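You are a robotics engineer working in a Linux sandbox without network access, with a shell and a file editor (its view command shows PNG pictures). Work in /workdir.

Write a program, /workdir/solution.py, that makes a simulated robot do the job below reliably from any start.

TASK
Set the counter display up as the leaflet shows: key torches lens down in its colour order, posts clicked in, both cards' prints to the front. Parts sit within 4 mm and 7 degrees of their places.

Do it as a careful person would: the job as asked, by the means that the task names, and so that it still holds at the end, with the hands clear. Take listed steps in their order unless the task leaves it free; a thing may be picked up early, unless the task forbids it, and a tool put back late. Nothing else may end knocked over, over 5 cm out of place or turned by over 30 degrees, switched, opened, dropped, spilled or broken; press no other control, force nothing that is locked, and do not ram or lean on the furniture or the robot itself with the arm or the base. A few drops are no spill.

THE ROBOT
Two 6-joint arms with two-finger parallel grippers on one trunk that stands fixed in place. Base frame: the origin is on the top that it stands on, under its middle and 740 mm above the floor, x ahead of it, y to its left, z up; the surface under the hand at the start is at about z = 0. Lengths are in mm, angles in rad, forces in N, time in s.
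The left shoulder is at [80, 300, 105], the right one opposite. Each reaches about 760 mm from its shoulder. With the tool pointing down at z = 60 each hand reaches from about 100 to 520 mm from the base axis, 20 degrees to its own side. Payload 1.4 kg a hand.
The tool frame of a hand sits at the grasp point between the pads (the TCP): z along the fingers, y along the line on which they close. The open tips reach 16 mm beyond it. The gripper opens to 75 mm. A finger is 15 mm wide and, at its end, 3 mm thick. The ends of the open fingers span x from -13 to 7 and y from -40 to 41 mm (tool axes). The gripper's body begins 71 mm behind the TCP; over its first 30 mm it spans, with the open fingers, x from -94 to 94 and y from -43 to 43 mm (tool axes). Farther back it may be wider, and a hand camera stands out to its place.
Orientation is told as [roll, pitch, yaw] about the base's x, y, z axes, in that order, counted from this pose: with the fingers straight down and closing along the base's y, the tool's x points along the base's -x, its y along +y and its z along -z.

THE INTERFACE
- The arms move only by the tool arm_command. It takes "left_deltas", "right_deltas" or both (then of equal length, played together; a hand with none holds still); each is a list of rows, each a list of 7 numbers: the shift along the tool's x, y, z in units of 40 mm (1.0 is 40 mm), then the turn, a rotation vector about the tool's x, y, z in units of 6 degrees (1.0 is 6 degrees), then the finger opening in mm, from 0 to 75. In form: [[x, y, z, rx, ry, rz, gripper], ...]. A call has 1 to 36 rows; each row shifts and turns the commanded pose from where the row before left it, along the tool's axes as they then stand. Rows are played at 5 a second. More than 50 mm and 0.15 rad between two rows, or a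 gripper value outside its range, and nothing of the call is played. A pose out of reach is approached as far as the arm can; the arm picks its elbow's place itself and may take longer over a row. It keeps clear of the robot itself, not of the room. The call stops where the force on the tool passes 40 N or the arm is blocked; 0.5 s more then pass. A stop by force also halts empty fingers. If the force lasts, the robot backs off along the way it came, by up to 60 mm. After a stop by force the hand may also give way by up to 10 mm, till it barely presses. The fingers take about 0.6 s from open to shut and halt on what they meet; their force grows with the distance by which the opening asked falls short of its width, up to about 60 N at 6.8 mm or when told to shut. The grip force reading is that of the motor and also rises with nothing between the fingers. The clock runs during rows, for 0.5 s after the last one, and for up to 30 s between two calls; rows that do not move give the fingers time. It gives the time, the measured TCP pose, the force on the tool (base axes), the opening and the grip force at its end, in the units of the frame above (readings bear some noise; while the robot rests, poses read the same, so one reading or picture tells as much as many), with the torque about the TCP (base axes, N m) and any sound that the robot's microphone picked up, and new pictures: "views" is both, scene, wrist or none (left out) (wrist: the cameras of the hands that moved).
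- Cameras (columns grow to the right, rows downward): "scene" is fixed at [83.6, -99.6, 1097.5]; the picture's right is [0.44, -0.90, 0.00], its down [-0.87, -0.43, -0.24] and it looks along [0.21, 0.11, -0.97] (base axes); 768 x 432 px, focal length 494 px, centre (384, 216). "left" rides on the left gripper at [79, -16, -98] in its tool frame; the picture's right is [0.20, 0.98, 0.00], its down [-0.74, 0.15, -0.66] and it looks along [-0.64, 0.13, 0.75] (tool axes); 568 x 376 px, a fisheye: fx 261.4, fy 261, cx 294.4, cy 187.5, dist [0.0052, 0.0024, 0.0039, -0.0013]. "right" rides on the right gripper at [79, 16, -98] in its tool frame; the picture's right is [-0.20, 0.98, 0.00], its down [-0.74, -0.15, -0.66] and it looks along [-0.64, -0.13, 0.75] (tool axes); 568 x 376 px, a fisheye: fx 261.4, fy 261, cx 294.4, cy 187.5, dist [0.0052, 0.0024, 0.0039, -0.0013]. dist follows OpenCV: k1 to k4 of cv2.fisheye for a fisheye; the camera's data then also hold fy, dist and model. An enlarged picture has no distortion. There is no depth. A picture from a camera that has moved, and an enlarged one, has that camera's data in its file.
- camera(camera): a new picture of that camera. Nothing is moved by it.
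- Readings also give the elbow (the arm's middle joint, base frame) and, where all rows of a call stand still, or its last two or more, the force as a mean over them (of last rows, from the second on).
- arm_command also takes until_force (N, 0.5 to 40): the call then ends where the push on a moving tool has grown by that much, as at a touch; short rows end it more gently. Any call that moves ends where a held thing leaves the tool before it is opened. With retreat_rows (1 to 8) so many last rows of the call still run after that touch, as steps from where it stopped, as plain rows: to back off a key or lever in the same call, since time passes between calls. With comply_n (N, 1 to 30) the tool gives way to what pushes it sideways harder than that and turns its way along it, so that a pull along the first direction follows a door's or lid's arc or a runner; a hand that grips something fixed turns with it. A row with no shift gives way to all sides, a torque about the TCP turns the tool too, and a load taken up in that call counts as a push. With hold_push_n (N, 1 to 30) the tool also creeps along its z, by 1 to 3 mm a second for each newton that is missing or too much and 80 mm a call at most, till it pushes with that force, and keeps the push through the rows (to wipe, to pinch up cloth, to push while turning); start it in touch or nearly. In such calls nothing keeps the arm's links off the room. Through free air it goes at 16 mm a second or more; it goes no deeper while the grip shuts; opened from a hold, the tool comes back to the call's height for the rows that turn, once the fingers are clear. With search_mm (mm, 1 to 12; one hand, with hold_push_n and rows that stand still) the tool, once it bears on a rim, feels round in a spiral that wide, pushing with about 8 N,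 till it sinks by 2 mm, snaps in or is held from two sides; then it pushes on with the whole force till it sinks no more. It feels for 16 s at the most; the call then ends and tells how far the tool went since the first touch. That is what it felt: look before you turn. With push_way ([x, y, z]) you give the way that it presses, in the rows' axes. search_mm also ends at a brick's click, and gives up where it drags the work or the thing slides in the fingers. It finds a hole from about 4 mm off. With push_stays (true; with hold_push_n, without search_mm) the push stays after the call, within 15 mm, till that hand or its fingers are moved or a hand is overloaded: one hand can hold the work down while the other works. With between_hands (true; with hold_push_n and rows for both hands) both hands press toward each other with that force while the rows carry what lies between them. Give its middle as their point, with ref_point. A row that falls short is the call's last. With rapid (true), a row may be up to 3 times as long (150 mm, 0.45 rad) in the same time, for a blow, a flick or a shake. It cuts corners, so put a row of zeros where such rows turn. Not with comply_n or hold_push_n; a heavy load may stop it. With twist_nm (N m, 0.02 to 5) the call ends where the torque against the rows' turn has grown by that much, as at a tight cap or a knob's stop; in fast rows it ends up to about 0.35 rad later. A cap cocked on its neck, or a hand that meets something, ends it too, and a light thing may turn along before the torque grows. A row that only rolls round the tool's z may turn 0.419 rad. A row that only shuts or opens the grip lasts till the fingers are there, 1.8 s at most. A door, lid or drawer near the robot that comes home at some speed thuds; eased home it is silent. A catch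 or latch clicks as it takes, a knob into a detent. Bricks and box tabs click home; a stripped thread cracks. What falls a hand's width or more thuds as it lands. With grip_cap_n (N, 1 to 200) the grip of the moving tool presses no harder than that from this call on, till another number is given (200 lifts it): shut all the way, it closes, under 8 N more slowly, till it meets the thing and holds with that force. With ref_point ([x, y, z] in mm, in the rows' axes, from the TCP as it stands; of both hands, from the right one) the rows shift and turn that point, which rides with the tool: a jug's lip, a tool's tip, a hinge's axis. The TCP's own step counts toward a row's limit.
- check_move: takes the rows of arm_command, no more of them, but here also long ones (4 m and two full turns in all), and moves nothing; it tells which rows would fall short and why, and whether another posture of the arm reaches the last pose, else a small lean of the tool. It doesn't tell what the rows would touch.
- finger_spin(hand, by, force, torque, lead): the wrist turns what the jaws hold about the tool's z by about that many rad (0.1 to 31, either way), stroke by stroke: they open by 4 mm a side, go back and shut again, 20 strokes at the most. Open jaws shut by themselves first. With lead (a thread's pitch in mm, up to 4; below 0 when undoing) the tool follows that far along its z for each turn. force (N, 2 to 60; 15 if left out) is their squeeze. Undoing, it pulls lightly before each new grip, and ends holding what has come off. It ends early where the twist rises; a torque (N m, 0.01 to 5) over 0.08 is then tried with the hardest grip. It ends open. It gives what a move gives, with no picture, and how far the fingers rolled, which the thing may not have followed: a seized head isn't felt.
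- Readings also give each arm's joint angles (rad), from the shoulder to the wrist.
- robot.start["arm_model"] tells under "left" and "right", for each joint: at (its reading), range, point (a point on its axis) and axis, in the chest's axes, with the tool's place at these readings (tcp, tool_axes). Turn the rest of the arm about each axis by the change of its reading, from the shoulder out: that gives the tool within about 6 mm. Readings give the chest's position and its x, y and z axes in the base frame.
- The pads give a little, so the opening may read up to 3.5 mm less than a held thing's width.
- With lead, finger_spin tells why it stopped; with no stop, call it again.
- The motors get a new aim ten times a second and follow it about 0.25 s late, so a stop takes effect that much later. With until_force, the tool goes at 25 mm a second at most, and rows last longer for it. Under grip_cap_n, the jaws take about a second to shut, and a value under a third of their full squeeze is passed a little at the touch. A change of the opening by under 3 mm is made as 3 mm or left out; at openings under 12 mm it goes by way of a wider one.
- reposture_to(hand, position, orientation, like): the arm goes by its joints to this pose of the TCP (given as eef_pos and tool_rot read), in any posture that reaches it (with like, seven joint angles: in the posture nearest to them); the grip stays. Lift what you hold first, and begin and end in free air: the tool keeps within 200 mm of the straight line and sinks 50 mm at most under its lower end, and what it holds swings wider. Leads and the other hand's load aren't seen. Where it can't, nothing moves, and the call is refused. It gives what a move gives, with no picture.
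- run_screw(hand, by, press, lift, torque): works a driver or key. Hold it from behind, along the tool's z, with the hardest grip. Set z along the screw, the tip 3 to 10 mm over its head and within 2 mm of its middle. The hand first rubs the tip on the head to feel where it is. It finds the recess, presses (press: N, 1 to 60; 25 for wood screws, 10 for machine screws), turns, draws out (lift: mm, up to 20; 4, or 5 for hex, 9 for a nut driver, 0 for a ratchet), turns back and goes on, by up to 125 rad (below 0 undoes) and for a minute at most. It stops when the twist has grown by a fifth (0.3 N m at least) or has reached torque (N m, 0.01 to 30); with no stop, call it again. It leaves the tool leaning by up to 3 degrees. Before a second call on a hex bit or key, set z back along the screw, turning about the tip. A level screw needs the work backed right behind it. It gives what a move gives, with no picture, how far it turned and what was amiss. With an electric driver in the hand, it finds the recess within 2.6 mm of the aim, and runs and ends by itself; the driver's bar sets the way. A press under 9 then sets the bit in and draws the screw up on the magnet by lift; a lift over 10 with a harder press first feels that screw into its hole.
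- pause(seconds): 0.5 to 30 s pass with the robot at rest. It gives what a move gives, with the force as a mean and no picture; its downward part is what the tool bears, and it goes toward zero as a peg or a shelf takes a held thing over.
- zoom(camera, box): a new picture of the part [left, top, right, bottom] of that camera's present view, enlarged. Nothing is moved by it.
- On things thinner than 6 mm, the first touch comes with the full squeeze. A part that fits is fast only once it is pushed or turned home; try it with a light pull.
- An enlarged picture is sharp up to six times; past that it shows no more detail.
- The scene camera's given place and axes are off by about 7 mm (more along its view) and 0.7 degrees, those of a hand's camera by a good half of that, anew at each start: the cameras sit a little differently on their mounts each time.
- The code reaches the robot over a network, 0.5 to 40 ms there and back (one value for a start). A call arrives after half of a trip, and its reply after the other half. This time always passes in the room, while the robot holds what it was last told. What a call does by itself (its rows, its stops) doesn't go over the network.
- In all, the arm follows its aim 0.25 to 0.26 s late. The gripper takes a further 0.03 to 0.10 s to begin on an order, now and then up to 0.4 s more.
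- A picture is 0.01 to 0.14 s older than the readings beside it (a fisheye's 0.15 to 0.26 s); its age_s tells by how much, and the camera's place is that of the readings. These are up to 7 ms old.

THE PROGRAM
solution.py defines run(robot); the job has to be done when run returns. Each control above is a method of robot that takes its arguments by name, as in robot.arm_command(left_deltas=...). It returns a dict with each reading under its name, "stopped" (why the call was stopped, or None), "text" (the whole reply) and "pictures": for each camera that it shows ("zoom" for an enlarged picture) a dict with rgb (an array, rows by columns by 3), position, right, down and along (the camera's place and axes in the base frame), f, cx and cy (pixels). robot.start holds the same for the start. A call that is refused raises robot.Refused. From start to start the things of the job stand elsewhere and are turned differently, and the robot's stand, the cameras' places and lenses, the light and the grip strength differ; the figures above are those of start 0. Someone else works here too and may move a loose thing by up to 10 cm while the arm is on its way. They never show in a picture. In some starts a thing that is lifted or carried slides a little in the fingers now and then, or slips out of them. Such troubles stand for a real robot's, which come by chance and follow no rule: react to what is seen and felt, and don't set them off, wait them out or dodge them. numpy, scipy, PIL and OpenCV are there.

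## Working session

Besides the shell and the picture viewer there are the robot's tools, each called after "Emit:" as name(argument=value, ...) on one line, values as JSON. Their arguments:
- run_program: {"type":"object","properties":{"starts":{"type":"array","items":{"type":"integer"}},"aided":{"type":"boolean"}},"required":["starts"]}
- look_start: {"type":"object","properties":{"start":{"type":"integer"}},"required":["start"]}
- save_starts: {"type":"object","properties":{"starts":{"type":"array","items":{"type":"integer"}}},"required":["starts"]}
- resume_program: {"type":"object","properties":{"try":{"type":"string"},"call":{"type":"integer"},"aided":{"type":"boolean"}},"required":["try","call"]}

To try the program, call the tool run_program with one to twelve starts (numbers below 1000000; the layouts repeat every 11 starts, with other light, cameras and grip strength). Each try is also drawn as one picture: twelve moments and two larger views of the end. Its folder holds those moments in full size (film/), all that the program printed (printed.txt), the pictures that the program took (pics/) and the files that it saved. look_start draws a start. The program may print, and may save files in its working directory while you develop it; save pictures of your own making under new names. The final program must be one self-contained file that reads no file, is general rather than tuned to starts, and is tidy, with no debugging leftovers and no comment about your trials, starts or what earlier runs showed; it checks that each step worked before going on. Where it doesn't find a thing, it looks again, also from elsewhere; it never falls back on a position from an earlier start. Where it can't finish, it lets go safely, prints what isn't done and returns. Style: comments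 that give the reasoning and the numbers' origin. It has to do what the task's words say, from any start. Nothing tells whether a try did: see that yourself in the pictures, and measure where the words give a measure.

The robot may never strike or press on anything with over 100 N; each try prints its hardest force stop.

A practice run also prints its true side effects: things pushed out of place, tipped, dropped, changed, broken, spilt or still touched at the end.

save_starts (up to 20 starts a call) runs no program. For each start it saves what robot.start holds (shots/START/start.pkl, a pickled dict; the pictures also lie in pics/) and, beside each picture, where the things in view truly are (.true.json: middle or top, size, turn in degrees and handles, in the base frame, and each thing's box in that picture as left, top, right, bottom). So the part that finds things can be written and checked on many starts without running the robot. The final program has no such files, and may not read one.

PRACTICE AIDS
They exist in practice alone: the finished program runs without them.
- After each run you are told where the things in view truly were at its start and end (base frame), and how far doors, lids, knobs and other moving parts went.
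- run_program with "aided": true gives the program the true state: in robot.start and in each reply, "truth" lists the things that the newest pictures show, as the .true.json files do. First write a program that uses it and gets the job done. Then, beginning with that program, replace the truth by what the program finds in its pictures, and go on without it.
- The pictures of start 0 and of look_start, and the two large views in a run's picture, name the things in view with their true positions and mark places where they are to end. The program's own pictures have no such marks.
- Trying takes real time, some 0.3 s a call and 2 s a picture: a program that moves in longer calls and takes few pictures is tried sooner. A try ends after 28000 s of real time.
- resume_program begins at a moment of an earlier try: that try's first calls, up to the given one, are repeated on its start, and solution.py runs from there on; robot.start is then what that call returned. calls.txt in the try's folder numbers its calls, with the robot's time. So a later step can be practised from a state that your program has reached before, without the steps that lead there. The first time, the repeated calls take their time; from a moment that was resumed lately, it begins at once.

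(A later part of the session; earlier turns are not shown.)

```bash
cd /workdir && cat src/_head.py src/g_hand.py
```

```text
"""Sets up the counter display of key torches with two soft, loosely calibrated arms.

The seats leave about 2 mm of play, while the arms and cameras are off by 5 to 15 mm. So the program keeps one
joint belief about the errors of the arms, the cameras and every part, and corrects it by fitting the parts' known
shapes to the edges in enlarged pictures. What counts in the end is always a picture that shows a part and its seat
together.

The job: find all things, read the colour order off the leaflet, bring the base to where an arm reaches all its
seats, and fill the seats in the leaflet's order. For each part the next step (take, hand over, lay down, set in) is
planned anew from where the part is now believed to be, so the same code also mends a slip or a part that was moved.
Lengths are in mm, angles in rad, forces in N.
"""
# ----------------------------------------------------------------------------
# Moving a hand
# ----------------------------------------------------------------------------
def pose_in(reply, side):
    T = shift(*reply[side + "_eef_pos"])
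    T[:3, :3] = Rotation.from_euler("xyz", reply[side + "_tool_rot"]).as_matrix()
    return T @ POINTING_DOWN


def camera_in(picture):
    T = shift(*picture["position"])
    T[:3, :3] = Rotation.from_matrix(np.array([picture["right"], picture["down"], picture["along"]]).T).as_matrix()
    return T


def straight(A, B, pace, swing=0.12):
    """Poses from A to B, at most pace mm and swing rad apart."""
    distance, angle = apart(A, B)
    n = int(np.ceil(max(distance / pace, angle / swing, 1)))
    return [between(A, B, (k + 1) / n) for k in range(n)]


def released(width):
    """The opening that lets go: 4 mm a side, less for a card, which has the torches close behind it."""
    return np.minimum(width + np.minimum(width + 2, 8), 75)


class Hand(Arm):
    """An arm with its controls. It keeps the commanded pose, since rows count from there."""

    # A joint comes to rest this far behind its command (rad); measured on stairs of small steps.
    FRICTION = np.array([0.002, 0.0035, 0.002, 0.004, 0.0045, 0.0045])
    # The joints' springs (N m/rad), from the torques read while pressing.
    STIFFNESS = np.array([80, 80, 80, 10, 10, 10])
    # Points whose travel stands for that of the whole hand.
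    OUTLIERS = np.array([(0, 0, 0), (90, 0, -100), (-90, 0, -100), (-44, 0, -200)], float)

    def __init__(self, cell, side, start):
        foot = np.add(start["chest position"], start["arm_model"][side]["point"][0])
        super().__init__(cell.belief, side, shift(*foot[:2].round()))
        self.cell, self.aim, self.ordered = cell, pose_in(start, side), 75.0
        self.droop, self.held_width, self.failures, self.refusals = np.zeros(6), 0.0, 0, []
        self.seats = set()  # those that the held thing came from or is bound for
        # Drawn back and raised, the left arm also turned away from the work.
        self.rest = np.array([0.5 if side == "left" else 0.0, -0.65, 1.8, 1.25, 0, 0])
        self.take(start)

    def take(self, reply):
        self.read(pose_in(reply, self.side))
        self.opening = reply[self.side + "_gripper_width"]

    def bodies(self):
        """What the cameras see of the arm; the fingers come first."""
        fingers = [Fixture(shape, shift(y=side * self.opening / 2), self) for side, shape in zip((1, -1), FINGER_SHAPES)]
        return fingers + [Fixture(shape, np.eye(4), self) for shape in (WRIST_SHAPE, CAMERA_SHAPES[self.side])] + [
            Fixture(shape, self.frames()[k]) for k, shape in LINK_SHAPES.items()]

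    def load(self):
        return () if self.held is None else apply(self.held.local, self.held.kind.points)

    def grasp(self):
        """The present hold, told like one of a kind's grasps."""
        return inv(self.held.local), self.held_width, released(self.held_width), 0.0

    def emptied(self):
        return self.opening < max(self.held_width - 8, 0.4 * self.held_width)

    def command(self, poses, opening=None, **options):
        """Plays poses, given as the motors read them. Returns the last reply."""
        self.ordered = self.ordered if opening is None else float(np.clip(opening, 0, 75))
        for first in range(0, len(poses), 36):
            part = poses[first:first + 36]
            steps = [to_vector(inv(a) @ b) for a, b in zip([self.aim] + part, part)]
            rows = [[*map(float, d[:3] / 40), *map(float, d[3:] / (6 * DEG)), self.ordered] for d in steps]
            reply = self.cell.call("arm_command", **{self.side + "_deltas": rows}, **options)
            short = "out of reach" in reply["text"]
            if short:
                self.refusals.append(joint_angles(inv(self.home) @ part[-1]))
            # After a stop, a row that fell short or a call that feels its way, the command is where the tool is.
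            gave = reply["stopped"] or short or "hold_push_n" in options
            self.aim = self.reading(self.q) if gave else part[-1]
            if self.held is not None and self.emptied():
                raise Trouble(f"the {self.held.name} has left the {self.side} hand")
            if short or (reply["stopped"] and "until_force" not in options):
                raise Trouble(f"the {self.side} arm stopped short: {reply['stopped'] or 'out of reach'}")
        return reply

    def jaws(self, opening, squeeze=200):
        """Opens to that width, or shuts with that force."""
        self.command([self.aim] * 2, opening, grip_cap_n=squeeze)

    def aim_at(self, pose):
        """The command under which the tool comes to rest at this true pose, and the posture there."""
        q = self.posture(pose)
        if leeway(q) < -0.02:
            raise NoWay(f"the {self.side} arm cannot reach a pose")
        lead = self.droop + self.FRICTION * np.tanh((q - self.q) / 0.004)
        return self.reading(np.clip(q + lead, LOWEST, HIGHEST)), q

    def glide(self, pose, pace=20.0, free=True, **options):
        """Goes straight to a true pose. In free air, what it misses by goes into the next aim."""
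        aim, q = self.aim_at(pose)
        reply = self.command(straight(self.aim, aim, pace), **options)
        if free:
            self.droop = np.clip(self.droop + 0.6 * (q - self.q), -0.06, 0.06)
        return reply

    def pressing(self, q, point, force):
        """The command under which the hand, in the postures q, presses straight down at a point: each joint is
        told just so far beyond. A command that merely lay lower would also push sideways, enough to tip the display."""
        levers = [np.cross(T[..., :3, joint[1]], point - T[..., :3, 3])[..., 2] for T, joint in zip(self.frames_at(q), JOINTS)]
        return q - force * np.stack(levers, -1) / 1000 / self.STIFFNESS

    def strength(self, q, point):
        """The hardest such push (N). The robot takes an arm for blocked that is some 140 mm or 0.5 rad behind its command."""
        forces = np.arange(2, 47, 4)
        aims = np.array([self.pressing(q, point, force) for force in forces])
        lag = inv(self.reading(q)) @ self.reading(aims)
        able = (norm(lag[..., :3, 3], axis=-1) < 135) & (np.trace(lag, axis1=-2, axis2=-1) > 2 + 2 * np.cos(0.5)) & (leeway(aims) > -0.03)
        return forces[np.maximum(able.cumprod(0).sum(0) - 1, 0)]

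    def press(self, q, point, force):
        aim = self.reading(np.clip(self.pressing(q, point, force) + self.droop, LOWEST, HIGHEST))
        self.command(straight(self.aim, aim, 8) + [aim] * 2)

    def trace(self, postures):
        """Goes slowly through postures that lie close together."""
        poses = [self.aim]
        for pose in self.reading(np.clip(postures + self.droop, LOWEST, HIGHEST)):
            poses += straight(poses[-1], pose, 15, 0.08)
        self.command(poses[1:])

    def settle(self, pose, near, point=(0, 0, 0), axis=Z, tries=5):
        """Goes to a pose till a point of the tool is that near to its place, and twice as near across an axis."""
        for _ in range(tries):
            miss = apply(self.pose, point) - apply(pose, point)
            along = miss @ axis
            if norm(miss - along * axis) < near and abs(along) < 2 * near and apart(self.pose, pose)[1] < 0.015 * near:
                return
            self.glide(pose)

    def strides(self, a, b):
        """How far the hand goes (mm) between postures."""
        points = [apply(joint_frames(q)[6], self.OUTLIERS) for q in (a, b)]
        return norm(points[0] - points[1], axis=-1).max(-1)

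    def route(self, goal, obstacles, opening, margin=18.0):
        """Postures from here to the goal that keep the margin: the shortest way over a net of trial postures."""
        ends, load = np.array([self.q, goal]), self.load()
        at_ends = self.clearance(ends, obstacles, opening, load=load)

        def spare(q):
            # Close to an end the way needs little more room than the end itself has.
            needed = np.min([0.8 * min(gap, 1.25 * gap) - 1 + 0.2 * self.strides(q, end) for gap, end in zip(at_ends, ends)], 0)
            return np.minimum(self.clearance(q, obstacles, opening, load=load) - np.minimum(needed, margin),
                              leeway(q) - min(leeway(ends).min() - 0.01, 0.03))

        def leg(a, b):
            return np.linspace(a, b, 3 + int(np.abs(b - a) @ (500, 500, 400, 250, 200, 100) / 20))

        if spare(leg(*ends)).min() > 0:
            return ends
        random, tools = self.cell.random, self.frames_at(ends)[6]
        raised = [moved(T, way * d) for T in tools for way in (Z, -T[:3, 2]) for d in (15, 35, 60, 100, 150)]
        raised = self.posture(np.array(raised))
        for count in (40, 100, 250):
            along = np.clip(random.uniform(-0.3, 1.3, (6 * count, 1)), 0, 1)
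            nodes = ends[0] + along * (goal - ends[0]) + random.normal(size=(6 * count, 6)) * random.uniform(0.05, 0.6, (6 * count, 1))
            nodes = np.vstack([raised, nodes])
            nodes = nodes[leeway(nodes) > 0.02]
            nodes = np.vstack([ends, nodes[spare(nodes) > 0][:count]])
            lengths = norm((nodes[:, None] - nodes) * (1, 1, 1, 0.7, 0.7, 0.4), axis=2) + 0.05
            clear = set()
            for _ in range(4 * count):
                total, before = dijkstra(lengths, indices=0, return_predecessors=True)
                if not np.isfinite(total[1]):
                    break
                way = [1]
                while way[0]:
                    way.insert(0, before[way[0]])
                for a, b in zip(way, way[1:]):
                    if (a, b) not in clear and spare(leg(nodes[a], nodes[b])).min() <= 0:
                        lengths[a, b] = lengths[b, a] = np.inf
                        break
                    clear.add((a, b))
                else:
                    return nodes[way]
        raise NoWay(f"no free way for the {self.side} arm")

    def make_room(self, postures, opening):
        """Parks the other arm if it is idle and in the way of these postures, turned aside if need be."""
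        other = self.cell.other(self)

        def gap(q):
            return min(self.clearance(postures, Obstacles(other.blocks(q), -np.inf), opening, load=self.load()).min(), 30)

        if other.held is None and gap(other.q) < 30:
            rests = other.rest + np.outer((0, -0.5, 0.5, -1, 1), np.eye(6)[0])
            free = other.clearance(rests, Obstacles(self.cell.fixed_blocks()), other.opening) > 20
            rest = max(rests[free], key=lambda rest: gap(rest) // 10, default=other.rest)
            if np.abs(other.q - rest).max() > 0.1:
                other.travel(rest, yielding=True)

    def travel(self, goal, opening=None, yielding=False):
        """Goes to a posture round all that is known, more slowly where there is little room."""
        widest = max(opening or 0, self.opening)
        if not yielding:
            self.make_room(np.linspace(self.q, goal, 20), widest)
        obstacles = self.cell.obstacles(self, transit=True)
        way, poses = self.route(goal, obstacles, widest), []
        for a, b in zip(way, way[1:]):
            q = np.linspace(a, b, 60)
            tools = self.reading(q)
            pace = np.clip(self.clearance(q[1:], obstacles, widest, load=self.load()) + 10, 15, 45)
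            swing = Rotation.from_matrix(np.swapaxes(tools[1:, :3, :3], 1, 2) @ tools[:-1, :3, :3]).magnitude()
            rows = np.maximum.reduce([self.strides(q[1:], q[:-1]) / pace, swing / 0.13, np.full(59, np.abs(b - a).max() / 59 / 0.16)])
            rows = np.r_[0, np.cumsum(rows)] + 1e-9 * np.arange(60)
            # Half a row at each end of a leg eases the start and keeps the late arm from cutting the corner.
            at = np.linspace(0, rows[-1], 2 * int(np.ceil(rows[-1])) + 1)
            t = np.interp(np.r_[at[1::2], rows[-1]], rows, np.linspace(0, 1, 60))
            poses += list(self.reading(a + t[:, None] * (b - a)))
        self.command(straight(self.aim, poses[0], 20) + poses[1:], opening)
        self.droop = np.clip(goal - self.q - self.FRICTION * np.tanh((goal - way[-2]) / 0.004), -0.06, 0.06) * 0.7

    def park(self):
        self.travel(self.rest, yielding=True)

    def rise(self):
        """From the start straight up over the posts' height; the wrist gets that high only when it leans."""
        self.glide(shift(*self.pose[:2, 3], 210) @ turn(z=self.q[0]) @ turn(y=-20 * DEG) @ POINTING_DOWN)

    def way_out(self, tool, opening):
        """The freest straight way (a vector) on which the open fingers come to a grasp or leave it."""
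        self.make_room(self.posture(tool[None]), opening)
        obstacles, back = self.cell.obstacles(self), tool[:3, :3] @ FINGER_BACK
        # Straight back or up is best; else any way will do that keeps the fingers in their planes.
        ways = [back, Z, -tool[:3, 2], unit(Z - tool[:3, 2])] + [(tool @ turn(y=a * DEG))[:3, 2] for a in range(0, 360, 30)]
        options = []
        for (k, way), length in itertools.product(enumerate(ways), (28, 50)):
            q = self.posture(moved(tool, np.outer(np.linspace(0.15, 1, 7), way * length)))
            spare = leeway(q).min()
            if spare > min(0.01, leeway(self.posture(tool))):
                gaps = self.clearance(q, obstacles, opening, True)
                worth = min(gaps.min(), 3) * 2 + min(gaps[-1], 10) / 2 + min(gaps[-1], 25) / 8 + min(spare, 0.1) * 30 + length / 25
                options.append((worth - 1.5 * (k > 3), way * length))
        worth, way = max(options, key=lambda option: option[0], default=(-np.inf, None))
        if worth < -20:
            raise NoWay(f"the {self.side} arm has no way in or out")
        return way

    def back_out(self):
        """Draws the open fingers back, farther if they are still beside something."""
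        for _ in range(3):
            self.glide(moved(self.pose, self.way_out(self.pose, self.opening)), pace=10)
            if self.clearance(self.q[None], self.cell.obstacles(self), self.opening, True)[0] > 6:
                return
```

```bash
cd /workdir && cat src/k_job.py src/i_plan.py
```

```text
# ----------------------------------------------------------------------------
# The job
# ----------------------------------------------------------------------------
class Job(Worker):
    def __init__(self, robot):
        super().__init__(robot)
        self.leaflet, self.rack, self.base = self.add(LEAFLET), self.add(RACK), self.add(BASE)
        self.tall_step, self.low_step = self.add(TALL_STEP), self.add(LOW_STEP)
        self.torches = [self.add(kind) for kind in 2 * list(TORCHES.values())]
        self.caps = [self.add(CAP), self.add(CAP)]
        self.posts, self.header, self.price = [self.add(POST), self.add(POST)], self.add(HEADER), self.add(PRICE)
        for thing, x, y, depth in ((self.posts[0], -100, 0, 20), (self.posts[1], 100, 0, 20), (self.header, 0, 52, 14), (self.price, 0, 0, 10)):
            # The posts stand upright on their feet; a card may lean by 5 degrees in its slot.
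            foot, leaning = shift(x, y, RACK_TOP), np.array([1, 1, 1, 1 if x else 2, 1, 1])
            thing.put(foot, spread(0.3, 0.05, 0.4, 0.2) * leaning, spread(0.5, 0.3, 1.3, 0.5) * leaning, self.rack, foot)
            thing.seat = Seat(self.rack, thing.home, depth)
        self.order, self.places = None, []

    def survey(self):
        for hand in self.hands.values():
            hand.rise()
            self.calibrate(hand)
            hand.park()
        loose = [thing for thing in self.things if thing.parent is None]
        unsure = [self.low_step, self.tall_step] + self.torches + self.caps
        self.find_all(loose)
        # An arm's errors come apart only in views from several postures.
        for hand in 2 * [self.left, self.right]:
            points = np.array([thing.centre for thing in loose])
            with contextlib.suppress(NoWay):
                self.move_to_see([hand], points, self.random.uniform(0.2, 1, len(loose)), (220, 380))
                self.take_bearings(hand, 3)
        # A print may pass for a small part when it is seen from one place, but hardly from a second one.
        for _ in range(3):
            with contextlib.suppress(Trouble):
                self.look_over(unsure)
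            unsure = [thing for thing in unsure if not thing.known]
            self.mirages += [(thing.kind, thing.centre) for thing in unsure]
            self.find_all(loose)
        self.mirages.clear()

    def find_all(self, things):
        self.search(things)
        # Other work begins some way to the left of the job's things.
        self.far_left = max(self.leaflet.centre[1] + 420, max(thing.centre[1] for thing in things) + 130)

    def read_leaflet(self):
        readings, hand = [], None
        for attempt in range(12):
            order = colour_order(self.close_view(hand, [Fixture(LEAFLET.sketch, self.leaflet.pose)], 25), self.leaflet)
            if order and order in readings:
                self.order = order
                self.places = self.seats()
                return
            readings.append(order)
            if attempt % 4 == 3:
                self.lose(self.leaflet)
                self.search([self.leaflet])
            points, inward = apply(self.leaflet.pose, LEAFLET_DISCS), (self.leaflet.pose @ LEAFLET_LEAN)[:3, 1]
            with contextlib.suppress(NoWay):
                hand = self.move_to_see(self.hands.values(), points, np.ones(8), (200, 450), lambda along: along @ inward)
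                self.wide_view(hand)
        raise Trouble("the leaflet's colours could not be read twice alike")

    def base_costs(self, poses, foot, small):
        """What the base costs at these poses: for the work of the arm with that foot, and for want of room.

        An arm reaches all seats well with the base 320 mm off and turned 65 degrees from facing it: the fingers
        have to lean along the header card to get high enough, and the wrist leans outward much better than aside."""
        out = poses[:, :3, 3] - foot
        facing = np.arccos((unit(out) * poses[:, :3, 1]).sum(1).clip(-1, 1)) / DEG
        work = ((norm(out, axis=1) - 320) / 40) ** 2 + ((facing - 65) / 12) ** 2
        work += ((-np.sign(foot[1]) * np.arctan2(out[:, 1], out[:, 0]) / DEG - 20) / 25) ** 2
        # The hand leans toward the same end of the header card at the rack as at the base.
        at_rack = unit(self.rack.pose[:3, 3] - foot) @ self.rack.pose[:3, 0]
        work += 20 * np.minimum(0, (unit(out) * poses[:, :3, 0]).sum(1) * at_rack) ** 2
        # The hand needs room round the display. A part nearer than 40 mm is cleared away, at a price.
        crowding = shortfall(room(BASE, poses, self.thing_blocks([self.base] + small)), 25, 130)
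        crowding += shortfall(room(BASE, poses, self.fixed_blocks()), 15, 50)
        gaps = np.array([room(BASE, poses, thing.blocks()) for thing in small])
        return work, crowding + np.minimum(shortfall(gaps, 40, 75), 4).sum(0)

    def place_base(self):
        """Brings the base to a good place for the arm that is nearer to the rack."""
        foot = min((hand.local[:3, 3] for hand in self.hands.values()), key=lambda foot: norm(foot - self.rack.centre))
        random, n = self.random, 1500
        reach, bearing = random.normal(325, 50, n), -np.sign(foot[1]) * random.uniform(-20, 75, n) * DEG
        yaws = bearing + (random.choice((-1, 1), n) * random.normal(65, 16, n) - 90) * DEG
        places = on_table(foot[0] + reach * np.cos(bearing), foot[1] + reach * np.sin(bearing), yaws)
        small = [self.low_step, self.tall_step] + self.torches + self.caps
        for attempt in range(12):
            try:
                self.put_all_down()
                self.search([self.base] + small)
                work, crowding = self.base_costs(places, foot, small)
                # One grasp may not turn the base far enough, so a place may also serve as a stage on the way.
                onward = np.where(np.cos(yaws[:, None] - yaws) > 0.6, work + crowding, np.inf).min(1) + 4 + attempt
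                costs = np.minimum(work + crowding, onward + crowding / 2)
                cost, *move = self.best_move(self.base, places, costs, 0.2 * attempt)
                stay = not cost < np.sum(self.base_costs(self.base.pose[None], foot, small)) - 1.5 - 0.5 * attempt
                goal = self.base.pose if stay else move[2]
                in_the_way = [thing for thing in small if room(BASE, goal[None], thing.blocks())[0] < 40]
                if in_the_way:
                    self.clear_away(random.choice(in_the_way), placed(goal, BASE.blocks), 0.2 * attempt)
                elif stay:
                    return
                else:
                    self.move(self.base, *move)
            except Trouble as trouble:
                self.recover(trouble)

    def seats(self):
        """The seats in the leaflet's order, each with the parts that fit it."""
        # The low step goes first: beside the tall one there would be no room for a finger.
        seats = [(Seat(self.base, shift(0, y, BASE_TOP), 4.8), [step]) for step, y in ((self.low_step, -29.1), (self.tall_step, 20.9))]
        for (step, x), colour in zip(itertools.product((self.tall_step, self.low_step), CUPS), self.order):
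            seats.append((Seat(step, shift(x, 0, step.shape.box[-1, 2] - CUP_DEPTH), CUP_DEPTH),
                          [torch for torch in self.torches if torch.kind is TORCHES[colour]]))
        sockets = [Seat(self.base, shift(x, 59.05, BASE_TOP), 20, catch=2) for x in (-100, 100)]
        seats += [(socket, [post]) for socket, post in zip(sockets, self.posts)]
        seats.append((Seat(self.base, shift(0, 59.05, BASE_TOP + GROOVE_FOOT), POST_LENGTH - GROOVE_FOOT, self.posts), [self.header]))
        seats += [(Seat(post, shift(z=POST_LENGTH - CAP_DEPTH), CAP_DEPTH), self.caps) for post in self.posts]
        return seats + [(Seat(self.base, shift(0, -63.2, BASE_TOP), 9.7), [self.price])]

    def fill(self, seat, parts):
        free = [part for part in parts if part.seat is seat] or [part for part in parts if part.seat is None or part.parent is self.rack]
        part = min(free, key=lambda part: norm(part.centre - seat.pose[:3, 3]) - 1000 * isinstance(part.parent, Hand))
        if part in (self.header, self.price) and part.parent is self.rack:
            self.draw_rack_near()
        self.bring(part, seat)

    def draw_rack_near(self):
        """A card is taken with the fingers in its plane, which shortens the reach; if need be the rack is drawn nearer."""
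        seats = {parts[0]: seat for seat, parts in self.places if parts[0] in (self.header, self.price)}
        for attempt in range(5):
            try:
                self.put_all_down()
                self.search([self.rack])
                x, y, yaw = self.random.normal((-50, 0, 0), (50, 50, 0.35), (800, 3)).T
                places = shift(*self.rack.pose[:2, 3]) @ on_table(x, y, yaw) @ turn(z=yaw_of(self.rack.pose))
                costs = np.zeros(len(places) + 1)
                for other in [other for other in seats if other.parent is self.rack]:
                    plan = Plan(self, other, without=[self.rack])
                    plan.aim_for(seats[other])
                    poses = np.array([self.rack.pose, *places]) @ other.local
                    # A grasp in which the card can't be set in still leaves the dearer way by the other hand.
                    costs += np.min([(plan.taking(hand, poses) + np.minimum(plan.finish[hand], 25)).min(1)
                                     for hand in self.hands.values()], 0)
                if costs[0] < min(costs.min() + 5, 14 + 8 * attempt):
                    break
                gaps = room(RACK, places, self.fixed_blocks() + self.thing_blocks([self.rack]))
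                costs = costs[1:] + shortfall(gaps, 12, 50) + np.hypot(x, y) / 50 + np.abs(yaw) * 3
                self.move(self.rack, *self.best_move(self.rack, places, costs, 0.7 * attempt)[1:])
            except Trouble as trouble:
                self.recover(trouble)

    def return_rack(self):
        if self.rack not in self.origins:
            return
        home = self.origins[self.rack]
        for attempt in range(6):
            try:
                self.put_all_down()
                self.search([self.rack])
                distance, angle = apart(self.rack.pose, home)
                if distance < 25 and angle < 12 * DEG:
                    return
                x, y, yaw = self.random.normal(0, (8, 8, 0.05), (100, 3)).T
                self.move(self.rack, *self.best_move(self.rack, home @ on_table(x, y, yaw), np.hypot(x, y) / 5, 0.7 * attempt)[1:])
            except Trouble as trouble:
                self.recover(trouble)
        raise Trouble("the rack is not back in its place")

    def undone(self, places, distance=4, angle=7):
        return [parts[0].name for seat, parts in places if not any(seat.holds(part, distance, angle) for part in parts)]

    def complete(self, places):
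        """Fills the seats in their order, then looks them all over, since a finger may have brushed an earlier part."""
        for _ in range(4):
            for seat, parts in places:
                self.fill(seat, parts)
            try:
                self.look_over([part for seat, parts in places for part in parts if part.seat is seat])
                if not self.undone(places, 3, 5):
                    return
            except Trouble as trouble:
                self.recover(trouble)

    def work(self):
        self.survey()
        self.read_leaflet()
        self.place_base()
        # The steps are looked over while they can still be taken, and the torches before the posts bar the way to them.
        self.complete(self.places[:2])
        self.complete(self.places[:10])
        try:
            for seat, parts in self.places[10:]:
                self.fill(seat, parts)
        finally:
            self.return_rack()
        self.complete(self.places)

    def withdraw(self):
        """Leaves both hands empty and clear of the work."""
        for hand in self.hands.values():
            hand.rest[2] = 1.5  # with the forearm raised so, the fingers end 170 mm higher than the display
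        for step in (self.put_all_down, self.left.park, self.right.park):
            for _ in range(3):
                try:
                    step()
                    break
                except Trouble as trouble:
                    self.recover(trouble)


def run(robot):
    job = Job(robot)
    try:
        job.work()
    except Trouble as trouble:
        print(f"Stopped: {trouble}.")
    job.withdraw()
    undone = job.undone(job.places) if job.places else ["all parts"]
    print("Not in place: " + ", ".join(undone) if undone else "The display is set up.")
# ----------------------------------------------------------------------------
# Choosing hands and grasps
# ----------------------------------------------------------------------------
class Seat:
    """Where a part belongs: its pose on a parent, how deep it goes in there, other parts that guide it, and
    how high above its place a catch holds it till it is pressed."""

    def __init__(self, parent, local, depth, guides=(), catch=0.0):
        self.parent, self.local, self.depth, self.guides, self.catch = parent, local, depth, guides, catch
        self.clicked = False

    @property
    def pose(self):
        return self.parent.pose @ self.local

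    def miss(self, thing):
        """How far a thing's middle and its turn are off."""
        middle = shift(*thing.shape.centre)
        return min((apart(self.pose @ twin @ middle, thing.pose @ middle) for twin in thing.kind.twins), key=lambda m: m[1])

    def receive(self, thing):
        slack = CAUGHT if self.catch else SPUN if thing.shape.smooth else LIFTED
        spun = yaw_of(inv(self.pose) @ thing.pose) * thing.shape.smooth
        thing.put(self.pose @ shift(z=self.catch * (not self.clicked)) @ turn(z=spun), slack / 2, slack, self.parent)
        thing.seat = self

    def holds(self, thing, distance, angle):
        fast = self.clicked or not self.catch
        return thing.seat is self and thing.known and fast and all(np.less(self.miss(thing), (distance, angle * DEG)))


def shortfall(value, least, ample):
    """A cost that is 0 from ample on, grows to 4 at least, and bars what lies under that."""
    return np.where(value > least, 4 * (np.maximum(ample - value, 0) / (ample - least)) ** 2, np.inf)


def strain(value, last, least, ample):
    """Like shortfall, but what lies between last and least is still tried when nothing else is left."""
    return np.minimum(shortfall(value, least, ample), 40 + shortfall(value, last, least))


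def room(kind, poses, blocks):
    """The gap between a thing at these poses and some blocks, up to 150 mm."""
    return Obstacles(blocks, -np.inf).clearance(apply(poses, kind.points), 0, 150)


class Plan:
    """The next step that brings a thing toward its seat.

    Working back from the seat, it keeps for each hand and grasp the cost of finishing and the step that begins
    it: setting the thing in, handing it over, or laying it on the table to take it anew. A torch lies on the
    flats by which it has to be set in, and many parts lie out of the reach of the hand that sets them.
    After a failure, chance costs up to whim keep it from trying the same again."""

    def __init__(self, cell, thing, whim=0.0, without=()):
        self.cell, self.thing, self.whim = cell, thing, whim
        self.holder = thing.parent if isinstance(thing.parent, Hand) else None
        # A fallen thing may have been taken so oddly that the other hand needs one of the better makeshifts too.
        self.usual = thing.kind.grasps + [grasp for grasp in thing.kind.makeshifts if thing.fell and grasp[3] < 5]
        self.grasps = self.usual + (thing.kind.makeshifts if self.holder is None else [self.holder.grasp()])
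        self.tools, self.widths, self.openings, costs = map(np.array, zip(*self.grasps))
        self.blocks = cell.fixed_blocks() + cell.thing_blocks([thing, *without])
        self.obstacles = Obstacles(self.blocks)
        own = Obstacles(placed(inv(thing.pose), [b for member in cell.group(thing) for b in member.blocks()]), -np.inf)
        self.costs = {}
        for hand in cell.hands.values():
            gaps = np.minimum(hand.hand_clearance(self.tools, own, self.openings, True),
                              hand.hand_clearance(self.tools, own, self.widths + 8, True))
            self.costs[hand] = np.where(gaps > 1, costs + whim * cell.random.random(len(costs)), np.inf)
            if self.holder:
                self.costs[hand][-1] = 0 if hand is self.holder else np.inf

    def access(self, hand, poses, lift, openings):
        """What it costs to have the thing at each pose in each grasp, and lifted from there (poses x grasps)."""
        tools = np.asarray(poses)[:, None] @ self.tools
        able = np.isfinite(self.costs[hand]) & (apply(tools, (-44, 0, -100))[..., 2] > 50)
        q = hand.posture(np.array([tools[able], moved(tools[able], lift * Z)]))
        costs, openings = strain(leeway(q).min(0), 0.005, 0.03, 0.25), np.broadcast_to(openings, able.shape)[able]
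        for refused in hand.refusals:
            costs += 8 * (np.abs(q[0] - refused).max(1) < 0.2)
        reached = np.flatnonzero(np.isfinite(costs))
        for k in np.array_split(reached, range(1000, len(reached), 1000)) if len(reached) else ():
            costs[k] += strain(np.minimum(hand.clearance(q[0, k], self.obstacles, openings[k], True),
                                          hand.clearance(q[1, k], self.obstacles, openings[k]) + 1), -2, 0.8, 6)
        result = np.full(able.shape, np.inf)
        result[able] = costs
        return result + self.whim * self.cell.random.random((len(result), 1))

    def taking(self, hand, poses, lift=30):
        return self.access(hand, poses, lift, self.openings) + self.costs[hand]

    def leaving(self, hand, poses, lift=30):
        return self.access(hand, poses, lift, released(self.widths))

    def picking(self, hand):
        """What each grasp costs where the thing is now. Where room is short, the fingers open less."""
        poses, lift = [self.thing.pose], self.thing.seat.depth + 15 if self.thing.seat else 30
        return np.minimum(self.taking(hand, poses, lift), self.leaving(hand, poses, lift) + self.costs[hand] + 3)[0]

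    def weakness(self, hand, poses):
        """A cost for the grasps in which the hand can't press hard on the thing at these poses."""
        q = np.nan_to_num(hand.posture(np.asarray(poses)[:, None] @ self.tools))
        return (46 - hand.strength(q, poses[0][:3, 3])) / 6

    def offer(self, hand, costs, step):
        """Keeps the best of some ways to finish (ways x grasps) where they beat the ones known."""
        for grasp in np.flatnonzero(costs.min(0) < self.finish[hand]):
            way = costs[:, grasp].argmin()
            self.finish[hand][grasp], self.steps[hand][grasp] = costs[way, grasp], step(way)

    def handovers(self, giver, taker, wanted):
        """Tries poses in the air between the arms, for the taker's best grasps and the giver's wanted ones."""
        random, worth = self.cell.random, self.finish[taker] + self.costs[taker]
        if not (wanted.any() and np.isfinite(worth).any()):
            return
        tools = moved(np.tile(np.eye(4), (2500, 1, 1)), random.uniform((150, -110, 90), (340, 110, 210), (2500, 3)))
        tools[:, :3, :3] = Rotation.from_quat(random.normal(size=(2500, 4))).as_matrix()
        back = shift(*40 * FINGER_BACK)
        costs = shortfall(leeway(taker.posture(np.array([tools, tools @ back]))).min(0), 0.05, 0.3)
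        tools, costs = tools[np.isfinite(costs)], costs[np.isfinite(costs)]

        def pairs():
            for second in np.argsort(worth)[:np.isfinite(worth).sum()]:
                hand = Obstacles(placed(self.tools[second], taker.hand_blocks(self.openings[second])), -np.inf)
                pair = shortfall(giver.hand_clearance(self.tools[wanted], hand, released(self.widths[wanted]), True), 3, 12)
                if np.isfinite(pair).any():
                    yield second, np.flatnonzero(wanted)[np.isfinite(pair)], pair[np.isfinite(pair)]

        for second, firsts, pair in itertools.islice(pairs(), 8):
            poses = tools @ inv(self.tools[second])
            held = poses[:, None] @ self.tools[firsts]
            q = giver.posture(np.array([held, held @ back]))
            total = np.full((len(poses), len(self.tools)), np.inf)
            total[:, firsts] = shortfall(leeway(q).min(0), 0.05, 0.3) + costs[:, None] + pair + worth[second] + 4
            # The rest of the arms is checked only for the best few poses of each grasp.
            checked = np.full(total.shape, np.inf)
            for k, first in enumerate(firsts):
                best = [way for way in np.argsort(total[:, first])[:6] if total[way, first] < self.finish[giver][first]]
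                if best:
                    gaps = np.minimum(giver.clearance(q[0, best, k], self.obstacles, 75),
                                      taker.clearance(taker.posture(tools[best]), self.obstacles, 75))
                    checked[best, first] = total[best, first] + shortfall(gaps, 15, 35)
            self.offer(giver, checked, lambda way: ("hand over", poses[way], self.grasps[second]))

    def set_downs(self):
        """Tries free places on the table, in each rest in which the thing is no more than twice as high as wide."""
        kind, random, finish = self.thing.kind, self.cell.random, {hand: costs.copy() for hand, costs in self.finish.items()}
        for rest, oddness in zip(kind.rests, kind.oddness):
            size = np.ptp(apply(rest, kind.shape.box), axis=0)
            if size[2] > 2 * size[:2].min():
                continue
            x, y, yaw = random.uniform((150, -450, 0), (470, 450, 2 * np.pi), (900, 3)).T
            poses = on_table(x, y, yaw) @ shift(*-apply(rest, kind.shape.centre)[:2]) @ rest
            costs = shortfall(room(kind, poses, self.blocks), 20, 55) + 10 * oddness + 6
            best = np.argsort(costs)[:min(200, np.isfinite(costs).sum())]
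            if len(best):
                poses, costs = poses[best], costs[best]
                costs += np.min([(self.taking(hand, poses) + finish[hand]).min(1) for hand in finish], 0)
                for hand in finish:
                    self.offer(hand, self.leaving(hand, poses) + costs[:, None], lambda way: ("lay down", poses[way]))

    def aim_for(self, seat):
        """Begins with the grasps in which a hand can set the thing in directly."""
        twins, flats = self.thing.kind.twins, self.thing.kind.flats
        unsteady = np.zeros(len(self.tools)) if flats is None else 30.0 * (np.abs(self.tools[:, :3, 1] @ flats) < 0.9)
        if self.holder:
            unsteady[-1] += 6 * self.holder.failures
        self.finish, self.steps = {hand: np.full(len(self.tools), np.inf) for hand in self.costs}, {hand: {} for hand in self.costs}
        for hand in self.costs:
            poses = [seat.pose @ twin for twin in twins]
            costs = self.leaving(hand, poses, seat.depth + 12) + unsteady + (self.weakness(hand, poses) if seat.catch else 0)
            self.offer(hand, costs, lambda way: ("set in", seat, twins[way]))

    def next_step(self, seat):
        """The hand, and what it is to do: (hand, "take", grasp) or the step that begins the cheapest finish."""
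        hands = list(self.costs)
        if self.holder:
            begin = {hand: np.r_[np.full(len(self.tools) - 1, np.inf), self.costs[hand][-1]] for hand in hands}
        else:
            begin = {hand: self.picking(hand) for hand in hands}
        # A makeshift is worth following up only if it reaches the thing where it is now.
        for hand in hands:
            self.costs[hand][(np.arange(len(self.tools)) >= len(self.usual)) & np.isinf(begin[hand])] = np.inf
        self.aim_for(seat)
        # Each round lets the thing change hands or grasps once more; that is worth it only while the way is dear.
        for limit in (7, 16, 26, np.inf):
            hand = min(hands, key=lambda hand: (begin[hand] + self.finish[hand]).min())
            grasp = (begin[hand] + self.finish[hand]).argmin()
            self.cost = begin[hand][grasp] + self.finish[hand][grasp]
            if self.cost < limit:
                return (hand, *(self.steps[hand][grasp] if self.holder else ("take", self.grasps[grasp])))
            if limit < np.inf:
                for giver, taker in (hands, hands[::-1]):
                    self.handovers(giver, taker, np.isfinite(self.costs[giver] if limit == 16 else begin[giver]))
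                if limit > 7:
                    self.set_downs()
        raise NoWay(f"no grasp brings the {self.thing.name} to its place")
```

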